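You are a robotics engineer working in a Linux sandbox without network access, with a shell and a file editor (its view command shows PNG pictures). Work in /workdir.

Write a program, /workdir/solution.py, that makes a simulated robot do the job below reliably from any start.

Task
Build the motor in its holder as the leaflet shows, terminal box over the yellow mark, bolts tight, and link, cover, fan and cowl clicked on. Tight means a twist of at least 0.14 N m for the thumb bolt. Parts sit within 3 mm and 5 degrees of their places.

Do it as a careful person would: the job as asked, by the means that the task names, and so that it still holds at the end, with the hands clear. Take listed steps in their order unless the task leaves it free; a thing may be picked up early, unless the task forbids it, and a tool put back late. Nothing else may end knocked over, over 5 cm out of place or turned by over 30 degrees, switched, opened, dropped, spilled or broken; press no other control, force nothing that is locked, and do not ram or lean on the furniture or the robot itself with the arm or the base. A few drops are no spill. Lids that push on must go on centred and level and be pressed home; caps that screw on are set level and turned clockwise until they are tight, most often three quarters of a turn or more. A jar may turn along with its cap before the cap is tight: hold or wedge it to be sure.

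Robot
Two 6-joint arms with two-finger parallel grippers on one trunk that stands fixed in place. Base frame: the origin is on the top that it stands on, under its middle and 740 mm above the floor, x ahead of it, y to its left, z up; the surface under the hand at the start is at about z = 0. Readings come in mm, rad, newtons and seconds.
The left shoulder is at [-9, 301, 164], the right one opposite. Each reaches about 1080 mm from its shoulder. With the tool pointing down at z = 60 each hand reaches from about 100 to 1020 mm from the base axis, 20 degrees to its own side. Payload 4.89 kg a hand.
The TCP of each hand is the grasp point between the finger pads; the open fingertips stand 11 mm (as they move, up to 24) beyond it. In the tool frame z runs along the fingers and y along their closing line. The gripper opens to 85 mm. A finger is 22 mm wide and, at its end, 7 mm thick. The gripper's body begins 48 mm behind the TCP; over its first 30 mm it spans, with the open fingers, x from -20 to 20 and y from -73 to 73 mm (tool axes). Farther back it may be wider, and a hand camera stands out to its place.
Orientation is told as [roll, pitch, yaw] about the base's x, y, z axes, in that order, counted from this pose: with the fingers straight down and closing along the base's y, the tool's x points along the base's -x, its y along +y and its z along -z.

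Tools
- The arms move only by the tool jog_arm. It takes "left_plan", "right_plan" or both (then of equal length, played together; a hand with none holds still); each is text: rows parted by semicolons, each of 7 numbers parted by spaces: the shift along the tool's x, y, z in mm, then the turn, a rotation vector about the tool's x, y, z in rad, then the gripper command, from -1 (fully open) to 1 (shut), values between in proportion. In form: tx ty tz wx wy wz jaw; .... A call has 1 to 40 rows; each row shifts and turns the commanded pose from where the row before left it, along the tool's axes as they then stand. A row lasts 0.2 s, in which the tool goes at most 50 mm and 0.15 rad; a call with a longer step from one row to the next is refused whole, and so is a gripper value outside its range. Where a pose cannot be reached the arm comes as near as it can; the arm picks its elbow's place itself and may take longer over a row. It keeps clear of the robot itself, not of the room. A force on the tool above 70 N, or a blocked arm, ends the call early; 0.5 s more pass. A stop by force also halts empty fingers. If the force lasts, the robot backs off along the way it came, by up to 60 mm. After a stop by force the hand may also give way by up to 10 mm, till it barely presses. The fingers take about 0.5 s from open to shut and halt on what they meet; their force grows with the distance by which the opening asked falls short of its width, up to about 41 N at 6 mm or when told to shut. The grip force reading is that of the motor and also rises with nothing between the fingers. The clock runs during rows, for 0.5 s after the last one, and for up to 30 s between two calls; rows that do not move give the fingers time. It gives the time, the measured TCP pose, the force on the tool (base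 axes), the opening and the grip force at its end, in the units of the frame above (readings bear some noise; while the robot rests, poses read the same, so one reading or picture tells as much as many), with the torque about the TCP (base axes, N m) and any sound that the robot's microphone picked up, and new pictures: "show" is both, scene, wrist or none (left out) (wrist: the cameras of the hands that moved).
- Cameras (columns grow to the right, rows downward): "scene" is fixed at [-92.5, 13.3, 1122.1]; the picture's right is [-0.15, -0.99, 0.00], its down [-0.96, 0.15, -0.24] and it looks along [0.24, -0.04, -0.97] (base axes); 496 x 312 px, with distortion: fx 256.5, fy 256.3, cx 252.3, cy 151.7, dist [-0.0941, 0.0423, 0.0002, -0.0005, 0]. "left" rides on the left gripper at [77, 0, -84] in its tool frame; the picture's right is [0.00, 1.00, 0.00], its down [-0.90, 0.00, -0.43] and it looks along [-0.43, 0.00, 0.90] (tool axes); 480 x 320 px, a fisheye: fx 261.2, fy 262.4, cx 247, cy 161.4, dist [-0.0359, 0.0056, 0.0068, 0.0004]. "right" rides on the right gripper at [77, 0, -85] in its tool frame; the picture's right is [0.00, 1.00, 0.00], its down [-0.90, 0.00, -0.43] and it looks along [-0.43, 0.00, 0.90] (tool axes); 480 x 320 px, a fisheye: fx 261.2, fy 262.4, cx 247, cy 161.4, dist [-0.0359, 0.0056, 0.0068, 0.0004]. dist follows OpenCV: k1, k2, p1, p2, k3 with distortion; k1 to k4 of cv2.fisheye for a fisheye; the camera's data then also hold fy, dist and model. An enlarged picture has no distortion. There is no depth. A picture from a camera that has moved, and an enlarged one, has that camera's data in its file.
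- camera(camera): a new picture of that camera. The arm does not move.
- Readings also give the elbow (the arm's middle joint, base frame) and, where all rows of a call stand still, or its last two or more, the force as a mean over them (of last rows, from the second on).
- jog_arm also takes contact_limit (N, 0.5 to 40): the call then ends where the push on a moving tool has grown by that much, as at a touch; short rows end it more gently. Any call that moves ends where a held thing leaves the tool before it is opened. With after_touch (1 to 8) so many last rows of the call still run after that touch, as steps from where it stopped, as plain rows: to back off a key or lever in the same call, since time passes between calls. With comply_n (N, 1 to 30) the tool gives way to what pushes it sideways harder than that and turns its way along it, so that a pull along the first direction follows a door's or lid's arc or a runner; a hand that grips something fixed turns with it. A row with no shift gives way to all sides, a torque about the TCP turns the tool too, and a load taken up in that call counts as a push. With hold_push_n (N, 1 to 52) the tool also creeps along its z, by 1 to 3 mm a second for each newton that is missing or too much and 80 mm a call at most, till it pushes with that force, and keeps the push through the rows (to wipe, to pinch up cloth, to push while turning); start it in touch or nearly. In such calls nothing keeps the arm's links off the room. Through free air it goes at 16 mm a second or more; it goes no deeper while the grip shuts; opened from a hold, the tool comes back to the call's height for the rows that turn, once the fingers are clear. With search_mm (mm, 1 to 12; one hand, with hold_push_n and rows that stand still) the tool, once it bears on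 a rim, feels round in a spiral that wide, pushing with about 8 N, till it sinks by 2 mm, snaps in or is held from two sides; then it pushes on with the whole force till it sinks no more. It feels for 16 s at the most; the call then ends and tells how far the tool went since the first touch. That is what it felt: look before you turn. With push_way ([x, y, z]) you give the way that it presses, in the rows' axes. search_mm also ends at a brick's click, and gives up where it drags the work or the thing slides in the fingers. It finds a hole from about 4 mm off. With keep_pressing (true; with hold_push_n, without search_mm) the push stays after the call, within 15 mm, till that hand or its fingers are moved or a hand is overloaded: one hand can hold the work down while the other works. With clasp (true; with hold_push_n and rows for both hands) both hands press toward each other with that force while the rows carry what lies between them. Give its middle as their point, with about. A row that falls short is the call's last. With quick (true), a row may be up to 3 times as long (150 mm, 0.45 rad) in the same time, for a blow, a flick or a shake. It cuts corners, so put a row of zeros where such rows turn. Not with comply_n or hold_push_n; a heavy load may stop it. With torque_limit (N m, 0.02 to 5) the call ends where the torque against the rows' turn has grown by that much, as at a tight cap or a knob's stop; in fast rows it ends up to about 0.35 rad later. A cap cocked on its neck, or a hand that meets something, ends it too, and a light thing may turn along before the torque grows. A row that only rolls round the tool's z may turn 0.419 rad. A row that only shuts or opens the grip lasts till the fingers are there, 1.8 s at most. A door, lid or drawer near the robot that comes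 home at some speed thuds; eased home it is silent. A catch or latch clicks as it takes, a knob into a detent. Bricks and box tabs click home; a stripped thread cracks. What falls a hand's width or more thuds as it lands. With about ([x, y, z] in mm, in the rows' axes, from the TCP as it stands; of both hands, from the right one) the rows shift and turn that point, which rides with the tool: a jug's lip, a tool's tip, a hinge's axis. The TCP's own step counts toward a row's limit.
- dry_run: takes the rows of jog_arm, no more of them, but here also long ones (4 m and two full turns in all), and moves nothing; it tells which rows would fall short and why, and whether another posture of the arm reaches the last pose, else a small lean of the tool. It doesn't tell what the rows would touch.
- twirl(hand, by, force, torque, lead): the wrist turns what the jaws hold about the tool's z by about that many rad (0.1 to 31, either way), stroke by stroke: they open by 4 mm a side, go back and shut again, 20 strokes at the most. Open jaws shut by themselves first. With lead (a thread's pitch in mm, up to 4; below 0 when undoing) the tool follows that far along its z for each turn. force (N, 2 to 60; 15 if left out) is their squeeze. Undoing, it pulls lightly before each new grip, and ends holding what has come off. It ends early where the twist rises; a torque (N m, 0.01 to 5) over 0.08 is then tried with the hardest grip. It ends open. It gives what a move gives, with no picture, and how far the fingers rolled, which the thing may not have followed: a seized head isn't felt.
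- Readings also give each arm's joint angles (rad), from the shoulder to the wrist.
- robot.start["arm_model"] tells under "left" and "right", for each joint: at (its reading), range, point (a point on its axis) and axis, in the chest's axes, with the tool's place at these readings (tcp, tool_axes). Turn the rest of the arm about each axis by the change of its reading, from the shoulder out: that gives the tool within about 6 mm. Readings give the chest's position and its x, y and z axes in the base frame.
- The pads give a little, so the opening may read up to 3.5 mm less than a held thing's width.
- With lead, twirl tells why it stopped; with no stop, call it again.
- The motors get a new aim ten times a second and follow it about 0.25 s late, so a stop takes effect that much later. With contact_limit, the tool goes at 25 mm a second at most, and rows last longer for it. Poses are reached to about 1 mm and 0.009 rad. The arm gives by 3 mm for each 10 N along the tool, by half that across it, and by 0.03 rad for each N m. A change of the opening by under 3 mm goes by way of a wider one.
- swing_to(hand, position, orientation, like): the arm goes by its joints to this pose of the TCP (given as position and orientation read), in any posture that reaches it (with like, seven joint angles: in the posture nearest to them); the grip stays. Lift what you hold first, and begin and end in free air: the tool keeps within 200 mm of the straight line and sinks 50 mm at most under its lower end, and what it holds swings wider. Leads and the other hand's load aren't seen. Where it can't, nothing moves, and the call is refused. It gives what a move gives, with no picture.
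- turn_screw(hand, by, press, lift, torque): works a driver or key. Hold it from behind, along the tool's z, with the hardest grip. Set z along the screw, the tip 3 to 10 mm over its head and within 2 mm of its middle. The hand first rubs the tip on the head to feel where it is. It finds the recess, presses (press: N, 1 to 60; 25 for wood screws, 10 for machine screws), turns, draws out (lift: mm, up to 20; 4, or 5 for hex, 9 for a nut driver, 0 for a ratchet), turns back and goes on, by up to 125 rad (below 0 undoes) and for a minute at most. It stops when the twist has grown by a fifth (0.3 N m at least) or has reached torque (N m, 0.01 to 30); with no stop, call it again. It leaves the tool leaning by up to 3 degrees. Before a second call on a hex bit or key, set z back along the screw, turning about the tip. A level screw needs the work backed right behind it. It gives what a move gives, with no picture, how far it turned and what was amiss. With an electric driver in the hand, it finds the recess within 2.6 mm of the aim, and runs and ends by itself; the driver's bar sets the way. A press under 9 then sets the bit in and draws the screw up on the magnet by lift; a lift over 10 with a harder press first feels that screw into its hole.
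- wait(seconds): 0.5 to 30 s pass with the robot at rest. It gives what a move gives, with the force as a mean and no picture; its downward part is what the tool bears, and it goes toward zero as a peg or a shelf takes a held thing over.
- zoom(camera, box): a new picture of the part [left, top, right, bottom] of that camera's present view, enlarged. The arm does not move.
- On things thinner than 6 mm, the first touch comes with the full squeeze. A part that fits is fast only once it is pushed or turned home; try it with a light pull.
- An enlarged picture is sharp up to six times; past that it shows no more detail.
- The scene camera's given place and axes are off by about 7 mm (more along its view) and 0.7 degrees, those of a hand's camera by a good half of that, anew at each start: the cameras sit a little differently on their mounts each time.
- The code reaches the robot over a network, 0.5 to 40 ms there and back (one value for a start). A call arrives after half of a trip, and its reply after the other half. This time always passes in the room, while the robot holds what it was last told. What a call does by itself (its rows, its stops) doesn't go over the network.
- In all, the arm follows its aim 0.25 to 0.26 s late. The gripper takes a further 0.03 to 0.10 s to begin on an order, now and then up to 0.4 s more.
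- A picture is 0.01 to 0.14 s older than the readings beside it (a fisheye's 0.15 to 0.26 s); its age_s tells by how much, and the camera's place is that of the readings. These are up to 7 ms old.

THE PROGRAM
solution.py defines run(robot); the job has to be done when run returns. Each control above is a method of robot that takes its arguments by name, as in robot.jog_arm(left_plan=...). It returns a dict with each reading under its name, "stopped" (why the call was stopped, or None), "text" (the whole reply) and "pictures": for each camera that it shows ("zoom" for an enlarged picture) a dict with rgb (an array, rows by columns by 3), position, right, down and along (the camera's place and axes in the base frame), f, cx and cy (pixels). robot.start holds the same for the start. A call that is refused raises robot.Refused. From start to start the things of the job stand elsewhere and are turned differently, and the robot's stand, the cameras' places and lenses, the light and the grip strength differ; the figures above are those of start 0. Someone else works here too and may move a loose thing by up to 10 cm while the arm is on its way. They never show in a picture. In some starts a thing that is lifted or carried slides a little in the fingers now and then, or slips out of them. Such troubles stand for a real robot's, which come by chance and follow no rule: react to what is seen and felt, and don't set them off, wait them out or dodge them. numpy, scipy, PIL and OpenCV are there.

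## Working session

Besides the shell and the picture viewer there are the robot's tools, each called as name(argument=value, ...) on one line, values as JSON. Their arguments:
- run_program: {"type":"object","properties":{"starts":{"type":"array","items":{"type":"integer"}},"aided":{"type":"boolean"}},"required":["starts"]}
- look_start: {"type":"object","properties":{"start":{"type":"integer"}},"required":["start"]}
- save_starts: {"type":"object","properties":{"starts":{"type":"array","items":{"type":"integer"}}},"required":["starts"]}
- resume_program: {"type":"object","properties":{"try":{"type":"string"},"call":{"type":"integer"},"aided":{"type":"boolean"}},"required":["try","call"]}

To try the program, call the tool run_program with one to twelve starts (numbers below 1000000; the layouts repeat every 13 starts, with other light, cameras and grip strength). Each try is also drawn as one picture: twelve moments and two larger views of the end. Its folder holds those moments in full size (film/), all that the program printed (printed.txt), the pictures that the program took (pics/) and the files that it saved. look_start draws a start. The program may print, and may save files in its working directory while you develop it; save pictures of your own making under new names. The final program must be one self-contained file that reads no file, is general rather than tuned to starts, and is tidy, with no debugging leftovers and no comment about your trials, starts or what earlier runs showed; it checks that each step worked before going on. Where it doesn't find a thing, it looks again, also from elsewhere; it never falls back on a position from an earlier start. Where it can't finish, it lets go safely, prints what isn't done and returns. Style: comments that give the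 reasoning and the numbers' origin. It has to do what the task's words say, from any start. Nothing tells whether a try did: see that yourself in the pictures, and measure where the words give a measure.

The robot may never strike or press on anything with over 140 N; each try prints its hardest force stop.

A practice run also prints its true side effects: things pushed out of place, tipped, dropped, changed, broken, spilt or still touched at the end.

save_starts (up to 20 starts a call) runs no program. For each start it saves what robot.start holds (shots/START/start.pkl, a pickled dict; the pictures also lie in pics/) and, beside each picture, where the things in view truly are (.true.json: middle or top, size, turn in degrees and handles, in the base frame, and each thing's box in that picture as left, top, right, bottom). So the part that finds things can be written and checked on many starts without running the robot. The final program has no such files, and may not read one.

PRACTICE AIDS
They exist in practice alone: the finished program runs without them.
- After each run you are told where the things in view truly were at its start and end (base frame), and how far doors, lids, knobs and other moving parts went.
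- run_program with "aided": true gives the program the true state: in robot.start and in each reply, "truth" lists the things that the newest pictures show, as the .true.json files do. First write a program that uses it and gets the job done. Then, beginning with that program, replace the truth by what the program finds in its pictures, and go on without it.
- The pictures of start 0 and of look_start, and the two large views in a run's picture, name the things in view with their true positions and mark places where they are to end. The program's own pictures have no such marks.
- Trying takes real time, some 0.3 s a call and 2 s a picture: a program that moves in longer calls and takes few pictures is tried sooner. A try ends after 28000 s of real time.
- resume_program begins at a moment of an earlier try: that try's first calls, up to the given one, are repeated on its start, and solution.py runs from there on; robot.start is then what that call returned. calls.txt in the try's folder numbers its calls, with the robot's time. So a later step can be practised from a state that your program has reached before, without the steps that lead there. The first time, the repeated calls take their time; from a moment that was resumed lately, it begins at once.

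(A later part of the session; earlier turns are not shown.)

```bash
cd /workdir && cat src/a_head.py src/b_motion.py
```

```text
import collections
import functools
import itertools

import cv2
import numpy as np
from scipy.optimize import least_squares
from scipy.spatial.distance import cdist
from scipy.spatial.transform import Rotation

# ---------------------------------------------------------------------------
# Poses: 4 x 4 matrices in the base frame, mm and rad
# ---------------------------------------------------------------------------

DOWN = np.diag([-1.0, 1.0, -1.0, 1.0])      # the tool's axes at orientation [0, 0, 0]
DEG = np.pi / 180


def pose(x=0.0, y=0.0, z=0.0, yaw=0.0, pitch=0.0, roll=0.0):
    T = np.eye(4)
    T[:3, :3] = Rotation.from_euler('xyz', [roll, pitch, yaw]).as_matrix()
    T[:3, 3] = x, y, z
    return T


def nudge(v):
    """The pose that shifts by v[:3] and turns by the rotation vector v[3:]."""
    T = np.eye(4)
    T[:3, :3] = Rotation.from_rotvec(v[3:]).as_matrix()
    T[:3, 3] = v[:3]
    return T


def inv(T):
    return np.linalg.inv(T)


def apply(T, points):
    return np.asarray(points, float) @ T[:3, :3].T + T[:3, 3]


def as_vector(T):
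    return np.r_[T[:3, 3], Rotation.from_matrix(T[:3, :3]).as_rotvec()]


def wrap(angle, period=2 * np.pi):
    return (angle + period / 2) % period - period / 2


def yaw_of(T):
    return np.arctan2(T[1, 0], T[0, 0])


def tilt_of(T):
    return np.arccos(np.clip(T[2, 2], -1, 1))


def raised(T, dz):
    return pose(z=dz) @ T


def at_height(T, z):
    return raised(T, z - T[2, 3])


def fingerprint(T):
    return (np.round(T, 2) + 0.0).tobytes()      # adding 0.0 turns -0.0 into 0.0


def norm(v):
    return np.linalg.norm(v, axis=-1)


def unit(v):
    return v / (norm(v)[..., None] + 1e-12)


class Trouble(Exception):
    """A step did not work out; the caller may try it again."""


class Jam(Trouble):
    """A part would not go into its seat."""


# ---------------------------------------------------------------------------
# The arms: kinematics, clearance and moves
# ---------------------------------------------------------------------------

# Link lengths, read from robot.start["arm_model"].
SHOULDER_Z, UPPER_ARM, FOREARM, WRIST, HAND = 164.0, 425.0, 392.0, 100.0, 242.0
SHOULDER_SIDE, HAND_SIDE = 138.0, 134.0      # offsets from the plane of the forearm
STIFFNESS = 2.7                              # N for each mm that the tool is told to go too far

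# The robot is modelled by balls (x, y, z, radius), sized so that they touch within about 10 mm
# of where dry_run refuses. These are the camera mast between the arms: foot, bracket and pole.
MAST = np.array([[0, 0, 5, 51], [0, 0, 28, 51], [-3, 0, 77, 38], [-35, 0, 77, 38], [-67, 0, 77, 38]]
                + [[-5 - 0.235 * h, 0, 130 + h, 16] for h in range(0, 600, 20)], float)


def tip_reach(opening):
    """How far the fingertips stand beyond the TCP: they swing on 57 mm links."""
    return np.sqrt(57.0 ** 2 - (opening / 2 - 5.4) ** 2) - 32.6


def hand_balls(opening):
    """The hand and its camera in the tool frame."""
    half, tip = opening / 2, tip_reach(opening)
    balls = [[0, 0, -80, 40], [0, 0, -115, 45], [0, 0, -150, 45], [0, 0, -185, 45],
             [0, 0, -220, 45], [0, 0, -255, 45], [80, 0, -98, 22], [52, 0, -112, 22]]
    for s in (-1, 1):
        balls += [[x, s * (half + 3.5), tip - z, 4] for x in (-7, 0, 7) for z in (3.5, 10, 17)]
        balls += [[0, s * (half + 8), tip - 30, 11], [0, s * (half + 14), tip - 52, 17],
                  [0, s * (42 + half / 4), -61, 21]]
    return np.array(balls, float)


def gap(balls, others):
    """The least distance between two sets of balls."""
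    return (cdist(balls[:, :3], others[:, :3]) - balls[:, 3:] - others[:, 3]).min()


def moved_balls(T, balls):
    return np.column_stack([apply(T, balls[:, :3]), balls[:, 3]])


def ball_chain(a, b, radius, count):
    return np.append(a, radius) + np.outer(np.arange(count) / (count - 1), np.append(b - a, 0))


class Arm:
    """One arm. It keeps track of the commanded pose (aim), from which jog_arm's rows count."""

    def __init__(self, robot, side, readings):
        self.robot, self.side, self.readings = robot, side, readings
        self.sign = 1 if side == 'left' else -1
        self.base = np.array([60.0, 420.0 * self.sign, SHOULDER_Z])
        self.aim = self.measured()
        self.opening = 85.0         # as commanded
        self.mount = MOUNT          # the camera's pose in the tool frame, until it is calibrated
        self.heard = ''

    # Readings

    def read(self, name):
        return np.array(self.readings[self.side + '_' + name], float)

    def measured(self):
        roll, pitch, yaw = self.read('orientation')
        return pose(*self.read('position'), yaw, pitch, roll) @ DOWN

    def width(self):
        return float(self.read('grip_width'))

    def call(self, tool, **arguments):
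        reply = getattr(self.robot, tool)(**arguments)
        self.readings.update(reply)
        self.heard += str(reply.get('heard', ''))
        return reply

    # Geometry

    def posture(self, T):
        """For a tool pose, elbow up: the arm's heading, its last joint's angle (twist), the
        wrist's distance from the shoulder (span) and the links' balls. None if out of reach."""
        along = T[:3, 2]
        knuckle = T[:3, 3] - HAND * along
        dx, dy = (knuckle - self.base)[:2]
        reach = np.hypot(dx, dy)
        if reach < HAND_SIDE + 10:
            return None
        heading = np.arctan2(dy, dx) + self.sign * np.arcsin(HAND_SIDE / reach)
        out = np.array([np.cos(heading), np.sin(heading), 0])
        side = self.sign * np.array([out[1], -out[0], 0])
        link = unit(self.sign * np.cross(side, along))
        wrist = knuckle - WRIST * link - HAND_SIDE * side
        r, z = (wrist - self.base) @ out, wrist[2] - SHOULDER_Z
        span = np.hypot(r, z)
        if not 100 < span < UPPER_ARM + FOREARM - 10:
            return None
        lift = np.arctan2(z, r) + np.arccos(
            (UPPER_ARM ** 2 + span ** 2 - FOREARM ** 2) / (2 * UPPER_ARM * span))
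        elbow = self.base + UPPER_ARM * (np.cos(lift) * out + [0, 0, np.sin(lift)])
        offset = SHOULDER_SIDE * side
        upper = np.vstack([[*self.base[:2], 16, 105], ball_chain(self.base * [1, 1, 0], self.base, 76, 5),
                           ball_chain(self.base, self.base + 1.1 * offset, 80, 5),
                           ball_chain(self.base + offset, elbow + offset, 45, 12)])
        lower = np.vstack([ball_chain(elbow + offset, elbow, 50, 4), ball_chain(elbow, wrist, 43, 12),
                           ball_chain(wrist, knuckle - WRIST * link, 36, 6),
                           ball_chain(knuckle - (WRIST + 28) * link, knuckle, 39, 6)])
        twist = np.arctan2(np.cross(link, T[:3, 0]) @ along, -link @ T[:3, 0])
        return dict(heading=heading, twist=twist, span=span, upper=upper, lower=lower)

    def balls(self, T):
        p = self.posture(T)
        return np.vstack([p['upper'], p['lower'], moved_balls(T, hand_balls(85))])

    def outer_balls(self, T, hand):
        """The hand and the links from the elbow on."""
        p = self.posture(T)
        return np.vstack([moved_balls(T, hand)] + ([p['lower']] if p else []))

    def clearance(self, T, hand, around):
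        """The room (mm) that arm and hand have at a tool pose, from the arm itself and from the
        balls around. Its limits count too: dry_run stops the span at 153 mm, and the last joint
        ends at 175 degrees."""
        p = self.posture(T)
        if p is None or abs(p['heading']) > 165 * DEG:
            return -100.0
        hand = moved_balls(T, hand)
        return min(p['span'] - 153, 2 * (168 - abs(p['twist']) / DEG),
                   gap(hand, p['upper']), gap(np.vstack([hand, p['lower']]), around))

    def coordinates(self, T):
        """x, y, z, yaw, pitch, roll, with the yaw counted as the last joint has to go."""
        roll, pitch, yaw = Rotation.from_matrix((T @ DOWN)[:3, :3]).as_euler('xyz')
        p = self.posture(T)
        middle = p['heading'] + p['twist'] if p else 0.0
        return np.r_[T[:3, 3], middle + wrap(yaw - middle), pitch, roll]

    def path(self, targets, step=45.0, turn=0.14, start=None):
        """The poses of the rows that lead from the aim through the targets in straight lines."""
        poses, a = [], self.coordinates(self.aim if start is None else start)
        for b in map(self.coordinates, targets):
            n = int(np.ceil(max(norm((b - a)[:3]) / step, np.abs(b - a)[3:].sum() / turn) - 1e-6))
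            poses += [pose(*(a + (b - a) * i / n)) @ DOWN for i in range(1, n + 1)]
            a = b
        return poses or [targets[-1]]

    def polar(self, heading, reach, z):
        """Tool down, last joint in its middle; the heading counts outward from straight ahead."""
        return pose(*self.base[:2], z, self.sign * heading) @ pose(reach, -self.sign * HAND_SIDE) @ DOWN

    def parking_way(self):
        """Up, then round the base toward the mast: that turns the shoulder, which stands out
        sideways, to the back and leaves the table about this arm's foot to the other arm."""
        return [self.polar(-heading * DEG, 300 - heading, 620) for heading in (50, 67, 84, 100)]

    # Moves

    def plan(self, poses):
        jaw = np.clip(1 - self.opening / 42.5, -1, 1)
        rows = [np.r_[as_vector(inv(a) @ b), jaw] for a, b in zip([self.aim] + poses, poses)]
        return {self.side + '_plan': ';'.join(' '.join('%.5f' % v for v in row) for row in rows)}

    def can_go(self, targets):
        try:
            reply = self.robot.dry_run(**self.plan(self.path(targets, 400, 0.7)))
        except self.robot.Refused:
            return False
        return 'fall short' not in reply['text']

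    def follow(self, poses, **options):
        """Jog through the poses. Gives why it stopped, or None; after a stop or a push the
        commanded pose is where the tool got to."""
        for i in range(0, len(poses), 40):
            rows = poses[i:i + 40]
            reply = self.call('jog_arm', **self.plan(rows), **options)
            stop = reply['stopped'] or ('out of reach' if 'out of reach' in reply['text'] else None)
            self.aim = self.measured() if stop or 'hold_push_n' in options else rows[-1]
            if stop:
                return stop
        return None

    def move(self, *targets, step=45.0):
        """Go through free air. The arm misses by more after a long last row, so that is split up."""
        poses = self.path(targets, step)
        before = ([self.aim] + poses)[-2]
        stop = self.follow(poses[:-1] + self.path(poses[-1:], 15, start=before) + poses[-1:])
        if norm((self.measured() - targets[-1])[:3, 3]) > (4 if stop else 15):
            self.aim = self.measured()
            raise Trouble(stop or 'the %s arm did not get there' % self.side)

    def settle(self, T):
        """Go to T exactly. Part of the error stays from move to move and part is drawn anew at
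        each approach (0.6 mm), so only 70 % of it is corrected at a time."""
        self.move(T, step=15)
        for _ in range(4):
            error = as_vector(inv(T) @ self.measured())
            if norm(error[:2]) < 0.7 and abs(error[2]) < 1.2 and norm(error[3:]) < 0.01:
                break
            self.aim = T @ nudge(0.7 * error)
            self.move(raised(T, 2), T)

    def lower(self, z, step=1.6):
        """Sink to the height z, by default at 8 mm/s, where a touch on steel stays gentle.
        True if it touched; the commanded pose then stays on its line."""
        T = at_height(self.aim, z)
        touched = self.follow(self.path([T], step), contact_limit=6) is not None
        if touched:
            self.aim = at_height(T, self.measured()[2, 3])
        return touched

    def press(self, force):
        """Push down with about this force and ease off again."""
        self.follow(self.path([raised(self.aim, -force / STIFFNESS)], 1.3))
        self.follow([at_height(self.aim, self.measured()[2, 3])])

    def feel_in(self, force):
        """Let the held part, which bears on a rim, feel for its hole."""
        self.follow([self.aim] * 3, hold_push_n=force, search_mm=4, push_way=(-self.aim[2, :3]).tolist())

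    def set_opening(self, opening):
        self.opening = opening
        self.follow([self.aim])

    def holds(self, width):
        """The pads give, so the opening reads up to 3.5 mm less than what they hold."""
        return self.opening < width and width - 3.5 < self.width() < width + 1.5
```

```bash
cd /workdir && cat src/c_vision.py
```

```text
# ---------------------------------------------------------------------------
# Pictures, and fitting the edges of a known shape to them
# ---------------------------------------------------------------------------

# The hand camera in the tool frame as its data give it; the true mount is calibrated.
MOUNT = np.array([[0, -0.90278, -0.43010, 77.0], [1, 0, 0, 0],
                  [0, -0.43010, 0.90278, -84.6], [0, 0, 0, 1]])


def tone(colours):
    """The root of the colours, so that edges in dark and in bright places count alike."""
    return 16 * np.sqrt(colours + 4)


def edge_tensor(image):
    gy, gx = np.gradient(tone(image), axis=(0, 1))
    return np.dstack([(gx * gx).sum(2), 2 * (gx * gy).sum(2), (gy * gy).sum(2)])


def edginess(tensor, nx, ny):
    """Near 1 where an edge is well over the grain and within some 15 degrees of this normal."""
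    across = tensor @ np.float32([nx * nx, nx * ny, ny * ny])
    return across / (across + 12 * (tensor[..., 0] + tensor[..., 2] - across) + 9)


def likeness(colours, paint):
    """How well colours fit a paint, from 0 to 1. Ratios stand up to the cameras' exposure."""
    r, g, b = np.moveaxis(colours, -1, 0) + 4
    tint = np.maximum(r, b) / np.minimum(r, b)
    measure, none, full = {'red': (r / g, 1.15, 1.4), 'blue': (b / r, 1.2, 1.6),
                           'yellow': (np.minimum(r, g) / b, 1.25, 1.5),
                           'grey': (tint, 1.7, 1.45), 'black': (g * tint, 130, 90)}[paint]
    return np.clip((measure - none) / (full - none), 0, 1)


class View:
    """An enlarged picture of a hand camera. The tool's place comes from the readings, its axes
    from the camera's data, which tell them ten times finer."""

    def __init__(self, picture, position, mount, opening):
        self.picture, self.mount, self.opening = picture, mount, opening
        self.image = cv2.GaussianBlur(np.asarray(picture['rgb'], np.float32), (0, 0), 0.8)
        axes = np.eye(4)
        axes[:3, :3] = np.transpose([picture[k] for k in ('right', 'down', 'along')])
        self.tool = nudge(np.r_[position, as_vector(axes @ inv(MOUNT))[3:]])
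        self.tensor = edge_tensor(cv2.GaussianBlur(self.image, (0, 0), 1.0))

    @property
    def camera(self):
        return self.tool @ self.mount

    def pixels(self, points):
        """Where points, given in the camera's frame, lie in the picture."""
        p = self.picture
        return points[..., :2] / np.maximum(points[..., 2:], 1.0) * p['f'] + [p['cx'], p['cy']]

    def project(self, points):
        return self.pixels(apply(inv(self.camera), points))

    def inside(self, uv, margin=2):
        rows, columns = self.image.shape[:2]
        return np.all((uv > margin) & (uv < [columns - 1 - margin, rows - 1 - margin]), axis=-1)

    def colours(self, uv):
        """Bilinear samples of the picture."""
        rows, columns = self.image.shape[:2]
        uv = np.clip(uv, 0, [columns - 1.001, rows - 1.001])
        i, j = uv[..., 1].astype(int), uv[..., 0].astype(int)
        a, b = (uv[..., 1] - i)[..., None], (uv[..., 0] - j)[..., None]
        im = self.image
        return ((1 - a) * ((1 - b) * im[i, j] + b * im[i, j + 1])
                + a * ((1 - b) * im[i + 1, j] + b * im[i + 1, j + 1]))

    def unhidden(self, points):
        """Which points, given in the base frame, the hand itself does not hide."""
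        half, tip = self.opening / 2, tip_reach(self.opening)
        hand = [box(0, 0, 42, 80, -90, -46)]
        for s in (-1, 1):
            hand += [box(0, s * (half + 3.5), 24, 9, tip - 40, tip + 1),
                     box(0, s * (half + 9), 20, 14, tip - 45, tip - 14),
                     box(0, s * (half + 17), 38, 36, tip - 80, tip - 37)]
        return ~hidden(hand, apply(inv(self.tool), points), self.mount[:3, 3])


def box(x, y, length, width, z0, z1):
    return 'box', np.array([x - length / 2, y - width / 2, z0]), np.array([x + length / 2, y + width / 2, z1])


def drum(x, y, radius, z0, z1):
    return ('drum',) + box(x, y, 2 * radius, 2 * radius, z0, z1)[1:]


def corners(kind, low, high):
    """Points round the two ends of a solid."""
    ring = arc(1, 0, count=16)[:, :2] if kind == 'drum' else list(itertools.product((-1, 0, 1), repeat=2))
    return np.array([(low + high) / 2 + (high - low) / 2 * [x, y, z] for x, y in ring for z in (-1, 1)])


def hidden(solids, points, eye):
    """Which points have one of the solids between them and the eye. Drums count as open at the
    top for what sits inside them."""
    ray = unit(eye - points) + 1e-9
    covered = np.zeros(len(points), bool)
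    for kind, low, high in solids:
        low, high = low + 0.15, high - 0.15      # a solid does not hide its own edges
        t0, t1 = (low - points) / ray, (high - points) / ray
        enter, leave = np.minimum(t0, t1).max(1), np.maximum(t0, t1).min(1)
        if kind == 'drum':
            offset, level = (points - (low + high) / 2)[:, :2], (ray[:, :2] ** 2).sum(1)
            middle = -(offset * ray[:, :2]).sum(1) / level
            chord = middle ** 2 - ((offset ** 2).sum(1) - ((high - low)[0] / 2) ** 2) / level
            half = np.sqrt(np.maximum(chord, 0))
            enter, leave = np.maximum(enter, middle - half), np.minimum(leave, middle + half)
            leave[(enter < 0) & (leave == t1[:, 2])] = 0
        covered |= leave > np.maximum(enter, 0)
    return covered


def arc(radius, z, x=0.0, y=0.0, start=0.0, end=360.0, count=48):
    """Edge samples (point, tangent) along a level circle."""
    a = np.radians(start + (end - start) * (np.arange(count) + 0.5) / count)
    c, s = np.cos(a), np.sin(a)
    return np.c_[x + radius * c, y + radius * s, z + 0 * a, -s, c, 0 * a]


def line(a, b, count=8):
    a, b = np.array(a, float), np.array(b, float)
    return np.c_[a + np.linspace(0.12, 0.88, count)[:, None] * (b - a), np.tile(unit(b - a), (count, 1))]


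def rectangle(x, y, length, width, z, count=8):
    ends = [(x + i * length / 2, y + j * width / 2, z) for i, j in ((-1, -1), (1, -1), (1, 1), (-1, 1))]
    return np.vstack([line(ends[k - 1], ends[k], count) for k in range(4)])


class Shape:
    """What a thing looks like: its sharp edges, those that show only from beneath, the solids that
    it fills, the drums whose flanks show, and spots that bear its paint. It repeats after period
    degrees (0: it is round)."""

    def __init__(self, period, paint, spots, edges, solids, flanks=(), beneath=()):
        self.period, self.paint, self.spots = period, paint, spots[:, :3]
        self.edges, self.solids, self.flanks = np.vstack([*beneath, *edges]), list(solids), list(flanks)
        self.beneath = slice(sum(map(len, beneath)))
        self.corners = np.vstack([corners(*solid) for solid in solids])
        self.radius, self.height = norm(self.corners[:, :2]).max(), self.edges[:, 2].max()
        self.middle, self.extent = np.array([0, 0, self.height / 2]), norm(self.corners).max()

    def top(self, T):
        return apply(T, np.r_[self.corners, self.edges[:, :3]])[:, 2].max()

    def resting(self, R):
        """The thing turned by R, on the table with its middle over the origin."""
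        return pose(*-apply(R, self.middle)[:2], self.top(DOWN @ R)) @ R

    def turnings(self, T, step):
        """T turned about the vertical through the middle, to each yaw that looks different."""
        pivot = pose(*apply(T, self.middle))
        period = 360 if tilt_of(T) > 20 * DEG else self.period
        return [pivot @ pose(yaw=yaw * DEG) @ inv(pivot) @ T
                for yaw in range(-period // 2, period // 2 or 1, step)]

    def room(self, T, balls):
        """The least distance between the balls and the thing at T."""
        points, least = apply(inv(T), balls[:, :3]), np.inf
        for kind, low, high in self.solids:
            outside = np.maximum(low - points, points - high)
            if kind == 'drum':
                outside[:, 0] = norm((points - (low + high) / 2)[:, :2]) - (high - low)[0] / 2
                outside[:, 1] = 0
            least = min(least, (norm(np.maximum(outside, 0)) - balls[:, 3]).min())
        return least

    def painted(self, views, T):
        """How well the pictures show the thing's paint at T, from 0 to 1."""
        spots = apply(T, self.spots)
        return np.mean([likeness(view.colours(view.project(spots)), self.paint) for view in views])

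    def hides(self, T, points, view):
        return hidden(self.solids, apply(inv(T), points), apply(inv(T), view.camera[:3, 3]))

    def samples(self, eye):
        found = [self.edges]
        for _, low, high in self.flanks:
            middle, radius = (low + high)[:2] / 2, (high[0] - low[0]) / 2
            to_eye = eye[:2] - middle
            spread = np.arccos(min(radius / (norm(to_eye) + 1e-9), 1.0))
            for a in np.arctan2(to_eye[1], to_eye[0]) + np.array([-spread, spread]):
                at = middle + radius * np.array([np.cos(a), np.sin(a)])
                found.append(line((*at, low[2]), (*at, high[2]), 10))
        return np.vstack(found)

    def facing(self, samples, eye):
        """Which samples the thing itself does not hide."""
        shows = ~hidden(self.solids, samples[:, :3], eye)
        shows[self.beneath] = unit(eye - samples[self.beneath, :3])[:, 2] < -0.15
        return shows

    def drawn(self, view, T, others=None):
        """Pixels and normals of the edge samples with the thing at T, and which of them show
        (worked out only if the other things, pairs of shape and pose, are given)."""
        to_camera = inv(view.camera) @ T
        eye = inv(to_camera)[:3, 3]
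        s = self.samples(eye)
        uv = view.pixels(apply(to_camera, s[:, :3]))
        if others is None:
            return uv, None, None
        tangent = unit(view.pixels(apply(to_camera, s[:, :3] + 0.1 * s[:, 3:])) - uv)
        points = apply(T, s[:, :3])
        shows = view.inside(uv) & self.facing(s, eye) & view.unhidden(points)
        for shape, at in others:
            shows &= ~shape.hides(at, points, view)
        return uv, tangent[:, ::-1] * [1, -1], shows


def edge_profiles(view, uv, normal, reach):
    """Edge strength along each normal, every half pixel."""
    steps = np.arange(-np.ceil(reach) - 1.5, np.ceil(reach) + 1.75, 0.5)
    grid = uv[:, None] + steps[:, None] * normal[:, None]
    along = normal[:, None, ::-1] * [1, -1]
    profile = tone(sum(view.colours(grid + k * along) for k in (-1.5, 0, 1.5)) / 3)
    return steps[1:-1], norm(profile[:, 2:] - profile[:, :-2])


def nearest_edges(view, uv, normal, reach):
    """For each sample the offset (pixels) of the likeliest edge within reach, and its weight."""
    steps, g = edge_profiles(view, uv, normal, reach)
    before, at, after, steps = g[:, :-2], g[:, 1:-1], g[:, 2:], steps[1:-1]
    weight = at ** 2 / (at ** 2 + 4.0 ** 2)      # the grain of a plain surface gives about 1
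    merit = ((at >= before) & (at > after)) * np.sqrt(at) * weight * np.exp(-(steps / reach) ** 2)
    best = np.arange(len(uv)), merit.argmax(1)
    curve = np.minimum(before[best] - 2 * at[best] + after[best], -1e-6)
    offset = steps[best[1]] + np.clip(0.25 * (before[best] - after[best]) / curve, -0.5, 0.5)
    return offset, weight[best] * (merit[best] > 0)


def fit_edges(views, draw, spread, reaches, start=None):
    """Gauss-Newton on parameters x, with a prior of this spread about zero, so that the edges
    of draw(x, view, full) meet those of the pictures. Gives x and the share of edges met."""
    spread = np.array(spread, float)
    x = np.zeros(len(spread)) if start is None else np.array(start, float)
    for reach in reaches:
        matches = []
        for view in views:
            uv, normal, shows = draw(x, view, True)
            offset, weight = nearest_edges(view, uv[shows], normal[shows], reach)
            slopes = [((draw(x + step, view, False)[0] - uv) * normal).sum(1)[shows] / 1e-3
                      for step in np.diag(spread) * 1e-3]
            matches.append(np.c_[offset, weight, np.transpose(slopes)])
        matches = np.vstack(matches)
        offset, weight, J = matches[:, 0], matches[:, 1], matches[:, 2:]
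        change = np.zeros(len(x))
        for scale in (reach, reach / 2, reach / 4, reach / 4):
            # The samples of an edge err together, so all of them count as four measurements.
            w = 4 / max(len(weight), 20) * weight / (1 + ((offset - J @ change) / scale) ** 2) ** 2
            change = np.linalg.solve((J.T * w) @ J + np.eye(len(x)), (J.T * w) @ offset - x / spread)
        x = x + change * spread
    met = weight * (np.abs(offset - J @ change) < 1.2)
    return x, met.sum() / max(len(met), 20)


def likely_shifts(view, uv, normal, reach):
    """Slide the drawn edges over the picture by up to reach pixels: the best (score, shift)s."""
    r = int(reach)
    tensor = np.pad(view.tensor, ((r, r), (r, r), (0, 0)))
    total = np.zeros((2 * r + 1, 2 * r + 1), np.float32)
    for (j, i), (nx, ny) in zip(np.round(uv).astype(int), normal):
        total += edginess(tensor[i:i + 2 * r + 1, j:j + 2 * r + 1], nx, ny)
    rows, columns = np.nonzero(total == cv2.dilate(total, np.ones((7, 7))))
    best = np.argsort(-total[rows, columns])[:2]
    return [(total[i, j] / max(len(uv), 20), np.array([j - r, i - r]))
            for i, j in zip(rows[best], columns[best])]


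def locate(views, shape, guesses, reach, spread, others=()):
    """The pose that fits the pictures best, within reach (mm) of one of the guesses, and the share
    of its edges met. spread: how far x, y, z and the turns about them may change, in base axes."""
    spread = np.maximum(spread, 1e-5)

    def varied(T, x):
        pivot = pose(*apply(T, shape.middle))
        return pivot @ nudge(x) @ inv(pivot) @ T

    starts = []
    for T in guesses:
        at, slopes, shifts = apply(T, shape.edges[:, :3].mean(0)), [], []
        for view in views:
            uv, normal, shows = shape.drawn(view, T, others)
            slopes.append((view.project(at + np.eye(3)) - view.project(at)).T)
            pixels = min(reach * norm(slopes[-1]).max() + 2, 100)
            shifts.append(likely_shifts(view, uv[shows], normal[shows], pixels))
        to_move = spread[:3, None] * np.linalg.pinv(np.vstack(slopes) * spread[:3], 0.01)
        for choice in itertools.product(*shifts):
            shift = np.concatenate([shift for _, shift in choice])
            left_over = norm(np.vstack(slopes) @ to_move @ shift - shift)
            starts.append((sum(score for score, _ in choice) - left_over / 100, pose(*to_move @ shift) @ T))
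    fits = []
    for _, T in sorted(starts, key=lambda s: -s[0])[:4]:
        def draw(x, v, full):
            return shape.drawn(v, varied(T, x), others if full else None)
        x, share = fit_edges(views, draw, spread, (8, 6, 4, 3, 2.5))
        fits.append((varied(T, x), share))
    return max(fits, key=lambda f: f[1])


def candidates(view, middle, radius, shape, rest, cell=1.25):
    """The likeliest (score, pose)s of a shape that rests like this within radius of middle.
    The picture is redrawn as plans of the table at several heights. In such a plan a level edge
    has its true shape wherever it lies, so the shape can be slid over the whole of it."""
    steps = np.arange(-radius, radius, cell)
    grid = np.dstack(np.meshgrid(middle[0] + steps, middle[1] + steps))
    n, border = len(steps), 100

    @functools.cache
    def plan(z):
        uv = view.project(np.dstack([grid, np.full((n, n), z)]))
        image = cv2.remap(view.image, np.float32(uv), None, cv2.INTER_LINEAR)
        seen = np.float32(view.inside(uv, 3))
        return image, edge_tensor(image) * seen[..., None], seen

    @functools.cache
    def layer(z, what):
        """The evidence at a height for a paint, or for an edge with its normal at this angle."""
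        image, tensor, seen = plan(z)
        if isinstance(what, str):
            return np.pad(likeness(image, what) * seen, border)
        edges = edginess(tensor, np.cos(what * DEG), np.sin(what * DEG))
        return np.pad(edges - 0.7 * cv2.blur(edges, (15, 15)), border)      # clutter counts for less

    def mean(points, whats):
        cells = np.round(points[:, :2] / cell).astype(int) + border
        return sum(layer(3 * round(z / 3), what)[i:i + n, j:j + n]
                   for (j, i), z, what in zip(cells, points[:, 2], whats)) / len(points)

    eye = apply(inv(rest), [0, 0, 1e4])
    samples = shape.samples(eye)
    level = samples[shape.facing(samples, eye) & (np.abs(samples[:, 3:] @ rest[2, :3]) < 0.55)]
    poses, scores = shape.turnings(rest, 10), []
    for T in poses:
        tangents = level[:, 3:] @ T[:2, :3].T
        normals = np.degrees(np.arctan2(tangents[:, 0], -tangents[:, 1]))
        edges = mean(apply(T, level[:, :3]), np.round(normals / 15) % 12 * 15)
        scores.append(edges * (mean(apply(T, shape.spots), itertools.repeat(shape.paint)) + 0.1))
    best, which = np.max(scores, axis=0), np.argmax(scores, axis=0)
    peaks = np.argwhere((best == cv2.dilate(best, np.ones((21, 21)))) & (best > 0.05))
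    peaks = sorted(map(tuple, peaks), key=lambda peak: -best[peak])[:3]
    return [(best[peak], pose(*grid[peak]) @ poses[which[peak]]) for peak in peaks]
```

```bash
cd /workdir && cat src/d_parts.py src/e_bench.py
```

```text
# ---------------------------------------------------------------------------
# The kit. Sizes are measured in enlarged pictures. Each part's frame has its origin under its
# middle, z up, x along the ears and the terminal box (or the yellow mark) toward -y.
# ---------------------------------------------------------------------------

BOLT_X, SOCKET_Y = 40.0, -41.2


def eared_edges(z, hole):
    """The outline of a 56 mm disc with its two drilled ears."""
    edges = [arc(28, z, 0, 0, 20, 160, 20), arc(28, z, 0, 0, 200, 340, 20)]
    for s in (-1, 1):
        edges += [arc(8, z, s * BOLT_X, 0, -90 * s, 180 - 90 * s, 10), arc(hole, z, s * BOLT_X, count=12)]
        edges += [line((s * 28, y, z), (s * BOLT_X, y, z), 5) for y in (-8, 8)]
    return edges


def eared_solids(z):
    return [drum(0, 0, 28, 0, z), box(0, 0, 2 * BOLT_X, 16, 0, z),
            drum(-BOLT_X, 0, 8, 0, z), drum(BOLT_X, 0, 8, 0, z)]


def turned(paint, spots, edges, *steps, beneath=()):
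    """A round part from its edges and its steps (radius, z0, z1)."""
    solids = [drum(0, 0, *step) for step in steps]
    return Shape(0, paint, spots, edges, solids, solids, beneath)


def block_edges(length, width, z0, z1):
    uprights = [(i * length / 2, j * width / 2) for i in (-1, 1) for j in (-1, 1)]
    return ([rectangle(0, 0, length, width, z, 10) for z in (z0, z1)]
            + [line((*c, z0), (*c, z1), 6) for c in uprights])


def plain_block(paint, length, width, height, beneath=()):
    return Shape(180, paint, rectangle(0, 0, length - 8, width - 8, height, 4),
                 block_edges(length, width, 0, height), [box(0, 0, length, width, 0, height)], (), beneath)


PINS = [drum(i * 40.1, j * 12.6, 4, 7, 54) for i in (-1, 1) for j in (-1, 1)]
HOLDER = Shape(360, 'yellow', rectangle(0, -49.1, 54, 12, 7.5, 4),
               [rectangle(0, -49.1, 60.3, 18.25, 7.5, 16), rectangle(0, -4.15, 139.8, 108.6, 7.2),
                arc(30.1, 37.4), arc(19.3, 36.4)],
               [drum(0, 0, 30.1, 0, 36.4), box(0, -4.15, 139.8, 108.6, 0, 7.2)] + PINS, PINS)
BLOCK = plain_block('grey', 150, 50, 34)        # the rack of the rotor and the bolts
PLATE = plain_block('black', 150, 60, 5)        # the rack of the bearings and the sleeve
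# The leaflet, y running up the sheet from its lower edge: its border, the lines between the lower
# panels, and the dark last panel. The solid takes in its stand and a margin.
LEAFLET = Shape(360, 'grey', line((-200, 4, 0), (200, 4, 0)),
                [line((-270, y, 0), (270, y, 0), 30) for y in (0, 89, 176)]
                + [line((x, -15, 0), (x, 190, 0), 10) for x in (-210, -122, -41, 41, 122, 210)]
                + [rectangle(161, 40, 74, 56, 0, 6)], [box(0, 162, 436, 340, -12, 0)])
DRIVE_SHIELD = Shape(180, 'blue', arc(25.7, 14, count=16),
                     eared_edges(13.1, 3.05) + [arc(23.3, 16.3), arc(21.0, 16.3), arc(17.5, 18),
                                                arc(14.25, 18), arc(5.73, 12.4, count=24)],
                     eared_solids(12.4), beneath=eared_edges(4.9, 3.1) + [arc(18, 0), arc(5.65, 0, count=24)])
BEARING = turned('red', arc(9.1, 8, count=16),
                 [arc(13, 7.4), arc(11.1, 8), arc(7.2, 8), arc(5.35, 7.4, count=24)], (13, 0, 7.4))
STATOR = Shape(360, 'yellow', np.r_[arc(26.2, 40, count=12), line((-4, -48.8, 25), (4, -48.8, 25), 4)],
               eared_edges(40, 3.6) + [arc(24.5, 40), rectangle(0, SOCKET_Y, 25, 19, 25),
                                       rectangle(0, -48.8, 10.1, 2.75, 25, 4)],
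               eared_solids(40) + [box(0, SOCKET_Y, 25, 19, 10, 25), box(0, SOCKET_Y, 30, 24, 10, 18)],
               beneath=eared_edges(0, 3.6) + [arc(24.5, 0), rectangle(0, SOCKET_Y, 30, 24, 10, 16)])
LINK = Shape(360, 'red', np.r_[line((-8, -7, 20), (-8, 3, 20), 4), line((8, -7, 20), (8, 3, 20), 4)],
             block_edges(21.8, 15.9, 7, 19.6) + [rectangle(0, -6, 10.1, 3.8, 20.1)]
             + [line((x, -8.1, 7), (x, -8.1, 20)) for x in (-5.05, 5.05)],
             [box(0, 0, 21.8, 15.9, 7, 19.6)])
COVER = plain_block('black', 29.9, 24, 24.5, beneath=[rectangle(0, 0, 26, 20, 0, 10)])
ROTOR = turned('grey', arc(11, 64, count=16),
               [arc(3, 108, count=20), arc(4, 107, count=16), arc(5, 92.6, count=16), arc(15.9, 63)],
               (3.95, 92.6, 107), (4.96, 63, 92.6), (15.9, 42, 63), (4.96, 0, 42))
SLEEVE = turned('yellow', arc(6.7, 10, count=16), [arc(8, 10), arc(5.9, 10), arc(8, 0, count=24)], (8, 0, 10))
REAR_SHIELD = Shape(180, 'grey', arc(14, 20, count=16),
                    eared_edges(19.9, 3.4) + [arc(25.1, 25), arc(22.3, 25.8), arc(5.7, 20.2, count=24)],
                    eared_solids(19.9) + [drum(0, 0, 25, 20, 25)],
                    beneath=eared_edges(10.7, 3.5)[2:] + [arc(28, 4.3), arc(23.2, 0), arc(20.75, 0),
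                                                          arc(17.5, 7.1), arc(14.35, 7.1)])
BOLT = turned('black', arc(6, 77, count=12), [arc(9.6, 77), arc(9.75, 65.1)],
              (9.85, 65.1, 77), (2.5, 0, 65.1))
FAN = Shape(0, 'grey', arc(6, 18, count=12), [arc(7.5, 18), arc(4.25, 18, count=32), arc(21.5, 2)],
            [drum(0, 0, 7.5, 0, 18), drum(0, 0, 21.5, 0, 2)], [drum(0, 0, 7.5, 10, 18)],
            beneath=[arc(21.5, 0), arc(4.25, 0, count=24)])
COWL = turned('blue', np.r_[arc(24.8, 25, count=12), arc(5, 25, count=4)],
              [arc(27.95, 25), arc(9, 25, count=24), arc(21.65, 25)], (27.95, 0, 25),
              beneath=[arc(27.95, 0), arc(26, 0), arc(9, 23, count=24)])


class Part:
    """One step of the leaflet.

    floor: the height at which the part is laid out; seat: its place in the holder's frame;
    host: the part that guides it; entry: how far above the seat the fit begins;
    grips, under: how it can be held from above and, when it lies overturned, from beneath;
    drop: how far it slides on by itself, since the fingers cannot follow it to its seat;
    click: it has to click home; topples: pitch and roll (degrees) at which it may lie after a fall."""

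    def __init__(self, name, shape, floor, seat, host, entry, grips, topples, under=None, drop=0, click=False):
        self.name, self.shape, self.floor = name, shape, floor
        self.seat, self.host, self.entry = pose(*seat), host, entry
        self.grips, self.topples, self.under, self.drop, self.click = grips, topples, under, drop, click
        self.place = None           # where it was last seen
        self.leads = []             # if that is in doubt: where to look for it
        self.tried = []             # (arm, turn) of the grips tried on it
        self.goes = 0
        self.play = None            # once fitted: the move from its ideal seat to where it sits

    def rests(self, disturbed):
        """The poses in which it may be resting with its middle over the origin."""
        return [pose(z=self.floor)] + [self.shape.resting(pose(pitch=pitch * DEG, roll=roll * DEG))
                                       for pitch, roll in self.topples if disturbed]

    def overturned(self):
        return self.under is not None and tilt_of(self.place) > 125 * DEG

    def grip(self, turn, lean):
        """The tool's pose in the part's frame. It leans about the fingers' closing line, which
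        lowers one corner of the 22 mm wide tips. To make up for that it grips higher, except on
        a part with a long guide, which can be let go earlier. Square to the part's axis, the tips
        go 8 mm past it."""
        widths, height = self.under if self.overturned() else self.grips
        if abs(lean) == 90:
            tips = pose(0, 0, height + 3, turn * DEG, lean * DEG) @ pose(z=-8) @ DOWN
        elif self.overturned():
            tips = pose(0, 0, height, turn * DEG, lean * DEG)
        else:
            height += 11 * abs(np.sin(lean * DEG)) * (self.entry < 40)
            tips = pose(0, 0, height, turn * DEG, lean * DEG) @ DOWN
        return tips @ pose(z=-tip_reach(widths[turn]))

    def balls(self):
        """The part as small balls in its own frame."""
        return np.c_[self.shape.corners, np.ones(len(self.shape.corners))]


# widths: what the fingers hold at each turn of the hand on the part (degrees);
# tips: the height on the part to which the fingertips come.
Grips = collections.namedtuple('Grips', 'widths tips')


def leaflet_steps():
    def all_round(width, tips):
        return Grips(dict.fromkeys(range(0, 360, 30), width), tips)

    def square(width, length, tips):
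        return Grips({0: width, 90: length, 180: width, 270: length}, tips)

    def between_ears(tips, turns=(0, 30, 150, 180, 210, 330)):
        return Grips(dict.fromkeys(turns, 56), tips)

    aslant = 45, 135, 225, 315      # leaves room for a second hand, gripping across the first
    flat, side, back = [(0, 0)], [(90, 0)], [(180, 0)]
    sides = [(90, 0), (0, 90), (-90, 0), (0, -90)]
    drive = Part('drive shield', DRIVE_SHIELD, 0, (0, 0, 34), None, 22, between_ears(4.5), back,
                 between_ears(12, aslant))
    stator = Part('stator', STATOR, 0, (0, 0, 48), drive, 7, between_ears(27.5), back, between_ears(9, aslant))
    rotor = Part('rotor', ROTOR, 4, (0, 0, 14), stator, 48, all_round(10, 75), side)
    rear = Part('rear shield', REAR_SHIELD, 0, (0, 0, 85), stator, 38, between_ears(7), back,
                between_ears(15, aslant))
    return [drive,
            Part('first bearing', BEARING, 13, (0, 0, 48), drive, 5, all_round(26, 0.5), flat, drop=3.5),
            stator,
            Part('link', LINK, 0, (0, SOCKET_Y, 67), stator, 6, square(16, 22, 9), sides + back,
                 square(16, 22, 12.5), click=True),
            Part('cover', COVER, 0, (0, SOCKET_Y, 66), stator, 21, square(24, 30, 6), sides[:2] + back,
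                 square(24, 30, 15), click=True),
            rotor,
            # The sleeve's plinth is as wide as the sleeve: a lower grip would lift the rack with it.
            Part('sleeve', SLEEVE, 13, (0, 0, 78), rotor, 45, all_round(16, 2), flat + side, drop=4),
            Part('second bearing', BEARING, 13, (0, 0, 88), rotor, 35, all_round(26, -2), flat, drop=2),
            rear,
            Part('first bolt', BOLT, 4, (-BOLT_X, 0, 47), rear, 59, all_round(20, 64), [(84, 0)]),
            Part('second bolt', BOLT, 4, (BOLT_X, 0, 47), rear, 59, all_round(20, 64), [(84, 0)]),
            Part('fan', FAN, 0, (0, 0, 106), rear, 17, all_round(15, 10.5), back + [(150, 0)],
                 all_round(43, 8), click=True),
            Part('cowl', COWL, 0, (0, 0, 104.5), rear, 22, all_round(56, 6), side + back,
                 all_round(56, 16), click=True)]


# ---------------------------------------------------------------------------
# The bench: where things are, and how the hands get about among them
# ---------------------------------------------------------------------------

STEP_BACK = pose(-40, 0, -30)       # a second stand for the camera: it turns what is seen by 14 degrees


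class Bench:
    """The arms stand too close together to work at once: one works, the other is parked."""

    def __init__(self, robot):
        self.robot = robot
        readings = dict(robot.start)
        self.arms = [Arm(robot, side, readings) for side in ('right', 'left')]
        self.arm = None
        self.parts = leaflet_steps()
        self.holder, self.leaflet, self.racks = None, None, {}
        self.station_xs = itertools.cycle((190, 230, 170))
        self.disturbed = set()      # shapes that have fallen or been moved, and so may lie anyhow

    def things(self, without=None):
        fixtures = [(HOLDER, self.holder), (LEAFLET, self.leaflet), *self.racks.items()]
        parts = [(p.shape, p.place) for p in self.parts if p is not without]
        return [(shape, T) for shape, T in fixtures + parts if T is not None]

    def other(self, arm):
        return self.arms[arm is self.arms[0]]

    def around(self, arm):
        """The rest of the robot while this arm works."""
        other = self.other(arm)
        return np.vstack([MAST, other.balls(other.parking_way()[-1])])

    def room(self, balls, without=None, most=20.0):
        """The distance between the balls and the nearest thing, as far as it matters."""
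        return min([shape.room(at, balls) for shape, at in self.things(without)
                    if (norm(balls[:, :3] - at[:3, 3]) - balls[:, 3]).min() < shape.extent + most] + [most])

    # Getting about

    def take(self, arm):
        """Make this the working arm."""
        if arm is self.arm:
            return
        other = self.other(arm)
        if self.arm:
            self.travel(self.station(other, 0))
        else:
            for each in self.arms:      # the hands start over the leaflet, which is 265 mm high
                each.move(at_height(each.aim, 420))
        other.move(*other.parking_way())
        parked, self.arm = self.arm is not None, arm
        arm.move(*(arm.parking_way()[::-1] if parked else []), self.station(arm, 0))

    def station(self, arm, number, x=190):
        """Poses to look over the table from. The arm's own shoulder hides the table at its foot,
        so it looks at the middle (0) and at the other arm's side (1)."""
        return pose(x, arm.sign * (130 - 340 * number), 420, -arm.sign * 90 * DEG) @ DOWN

    def route(self, goal, load=None):
        """Up, across and down to the goal, no higher than need be, and by way of the open middle
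        of the table if the robot is in the way. load: a part and its pose in the tool frame."""
        arm, around = self.arm, self.around(self.arm)
        hand, part = hand_balls(arm.opening if load is None else arm.width()), None
        if load:
            part, held = load
            hand = np.vstack([hand, moved_balls(held, part.balls())])
        ends = arm.aim, goal
        vias = sorted(itertools.product((170, 240, 310), (-200, -100, 0, 100, 200)),
                      key=lambda via: sum(norm(T[:2, 3] - via) for T in ends))
        for via in [None] + vias:
            for z in range(100, 320, 20):
                way = [at_height(T, max(z, T[2, 3])) for T in ends]
                needed = min([20] + [arm.clearance(T, hand, around) - 2 for T in way])
                if via:
                    way[1:1] = [pose(*(via - T[:2, 3])) @ T for T in way]
                poses = way[:1] + arm.path(way[1:], 15, 0.2, way[0])
                if needed < -40 or any(arm.clearance(T, hand, around) < needed for T in poses[::2]):
                    break
                if all(self.room(arm.outer_balls(T, hand), part) > 11 for T in poses):
                    return way + [goal]
        raise Trouble('the %s arm has no free way' % arm.side)

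    def travel(self, goal, load=None):
        self.arm.move(*self.route(goal, load), step=30 if load else 45)

    # Looking

    def look(self, at, radius):
        """An enlarged picture of what lies within radius of a point."""
        arm, camera = self.arm, self.robot.start['pictures'][self.arm.side]
        ray = apply(inv(arm.measured() @ arm.mount), at)
        off_axis = np.arctan2(norm(ray[:2]), ray[2])        # in a fisheye, pixels go by the angle
        middle = [camera['cx'], camera['cy']] + camera['f'] * off_axis * unit(ray[:2])
        half = max(36, camera['f'] * np.arctan(radius / norm(ray)))     # smaller boxes get no sharper
        middle = np.clip(middle, half, np.shape(camera['rgb'])[1::-1] - np.array(half))
        reply = self.robot.zoom(camera=arm.side, box=[int(c) for c in np.r_[middle - half, middle + half]])
        return View(reply['pictures']['zoom'], arm.read('position'), arm.mount, arm.width())

    def stands(self, arm, at):
        """Tool poses that look down on a point, in the order of the last joint's angle. Where
        something is in the way, the hand stands to one side or higher."""
        hand, around, found = hand_balls(85), self.around(arm), []

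        def free(T):
            return arm.clearance(T, hand, around) > 18 and self.room(arm.outer_balls(T, hand)) > 15

        for yaw in range(0, 360, 30):
            over = pose(*at[:2], max(at[2] + 105, 130), yaw * DEG) @ DOWN
            options = (over @ pose(0, aside, -up) for up in range(0, 101, 25) for aside in (0, -55, 55))
            found += itertools.islice((T for T in options if free(T) and free(T @ STEP_BACK)), 1)
        return sorted(found, key=lambda T: arm.coordinates(T)[3])[:10]

    def look_round(self, at, radius):
        """Four pictures of a place, from different sides and by turns from near and far."""
        stands, views = self.stands(self.arm, at), []
        if not stands:
            raise Trouble('the %s arm has no room to look' % self.arm.side)
        self.arm.opening = 85
        for i in range(4):
            T = stands[round(i * (len(stands) - 1) / 3)]
            self.travel(T @ STEP_BACK if i % 2 else T)
            views.append(self.look(at, radius))
        return views

    def overview(self, x):
        """Four (picture, middle of what it shows) that cover the table between them."""
        shots = []
        for number in (0, 1):
            self.travel(self.station(self.arm, number, x))
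            middles = [[middle_x, self.arm.aim[1, 3] - 60 * self.arm.sign, 0] for middle_x in (70, 310)]
            shots += [(self.look(middle, 200), middle) for middle in middles]
        return shots

    def survey(self):
        """Look over the whole table with each arm in turn, each time from a somewhat different
        place, and find all that is not yet fitted."""
        x, first, shots = next(self.station_xs), self.arm or self.arms[0], []
        for arm in first, self.other(first):
            self.take(arm)
            shots += self.overview(x)
            if self.holder is None:     # it scores over 0.6, anything else about 0.3
                holders = [c for view, middle in shots[-4:] for c in candidates(view, middle, 230, HOLDER, pose())]
                self.holder = max(holders + [(0.4, None)], key=lambda c: c[0])[1]
            if self.holder is not None and arm.mount is MOUNT:
                self.calibrate()
                for view, _ in shots[-4:]:
                    view.mount = arm.mount
        if first.mount is MOUNT:
            raise Trouble('the holder was not in view')
        if self.leaflet is None:
            self.find_leaflet([view for view, _ in shots])
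        loose = [p for p in self.parts if p.play is None]
        self.assign(loose, {shape: self.sightings(part, shots, 230, shape in self.disturbed)
                            for shape, part in {p.shape: p for p in loose}.items()})

    def find_leaflet(self, views):
        """The leaflet leans back behind the holder and faces it. Half of its edges are met where it
        really stands; the hands have to keep off it, and its drawings must not pass for parts."""
        views = [view for view in views if view.inside(view.project(apply(self.holder, [0, 210, 0])), 40)][:4]
        guesses = [self.holder @ pose(x, y, 4, yaw * DEG, roll=55 * DEG)
                   for x in range(-150, 151, 50) for y in range(130, 281, 50) for yaw in range(-24, 25, 3)]
        if views:
            T, share = locate(views, LEAFLET, guesses, 28, [15, 15, 0, 0, 0, 0.03])
            self.leaflet = T if share > 0.3 else None

    def sightings(self, part, shots, radius, disturbed):
        """The (score, pose)s at which the part may be in these pictures, the best first."""
        found = [(score, T) for view, middle in shots for rest in part.rests(disturbed)
                 for score, T in candidates(view, middle, radius, part.shape, rest)
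                 if self.leaflet is None or not LEAFLET.hides(self.leaflet, apply(T, [part.shape.middle]), view)[0]]
        return sorted(found, key=lambda c: -c[0])

    def unclaimed(self, part, T):
        """True if no other thing is known to be where the part would be at T."""
        shape = part.shape
        axis = ball_chain(np.zeros(3), 2 * shape.middle, 0.6 * min(shape.radius, 25), 4)
        return all(s in self.racks or s.room(at, moved_balls(T, axis)) > 0 for s, at in self.things(part))

    def assign(self, loose, found):
        """Each part takes its best match that is not claimed; the plainest shapes choose last."""
        order = [STATOR, DRIVE_SHIELD, BEARING, SLEEVE, LINK, BOLT, COWL, REAR_SHIELD, FAN, COVER, ROTOR]
        for part in loose:
            part.place = None
        for part in sorted(loose, key=lambda p: order.index(p.shape)):
            matches = found[part.shape]
            if part.shape is ROTOR and BLOCK in self.racks:     # grey on grey, it is hard to make out
                matches = [(0.6, pose(*self.racks[BLOCK][:2, 3], part.floor))] + matches
            matches = [(score, T) for score, T in matches if score > 0.1 and self.unclaimed(part, T)]
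            part.leads = []
            for _, T in matches:
                if len(part.leads) < 3 and all(norm(apply(T - L, part.shape.middle)) > 50 for L in part.leads):
                    part.leads.append(T)
            if matches:
                score, part.place = matches[0]
                if score > 0.25 and part.shape not in self.disturbed:
                    part.leads = []
            self.infer_racks()

    def infer_racks(self):
        """Each rack lies under the two parts that stand at its ends."""
        for rack, ends, span in (BLOCK, (BOLT, BOLT), 112), (PLATE, (BEARING, SLEEVE), 104):
            for a, b in itertools.product(*([T[:2, 3] for s, T in self.things() if s is end] for end in ends)):
                if abs(norm(b - a) - span) < 15:
                    self.racks.setdefault(rack, pose(*(a + b) / 2, 0, np.arctan2(*(b - a)[::-1])))

    def calibrate(self):
        """The camera sits up to 5 mm off its given place, and the fits forgive about 1 mm. Seen
        from several sides the holder must stand in one place: that gives mount and holder."""
        seen = []
        for view in self.look_round(apply(self.holder, [0, -4, 25]), 90):
            guesses = [self.holder @ pose(yaw=yaw * DEG, z=z) for yaw in range(-8, 9, 2) for z in (-3, 3)]
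            T, share = locate([view], HOLDER, guesses, 18, [20, 20, 20, 0.1, 0.1, 0.2])
            if share > 0.4:
                seen.append((view, *HOLDER.drawn(view, T, ())))
        if len(seen) < 3:
            raise Trouble('the holder was not made out from close by')

        def misfit(x):
            errors = [x[:6] / [3, 3, 3, 0.007, 0.007, 0.007]]       # the mounts' stated scatter
            for view, uv, normal, shows in seen:
                view.mount = MOUNT @ nudge(x[:6])
                drawn = HOLDER.drawn(view, self.holder @ pose(x[6], x[7], 0, x[8]))[0]
                errors.append(((drawn - uv) * normal).sum(1)[shows] / 3)
            return np.concatenate(errors)

        x = least_squares(misfit, np.zeros(9), x_scale='jac').x
        self.arm.mount, self.holder = MOUNT @ nudge(x[:6]), self.holder @ pose(x[6], x[7], 0, x[8])
```

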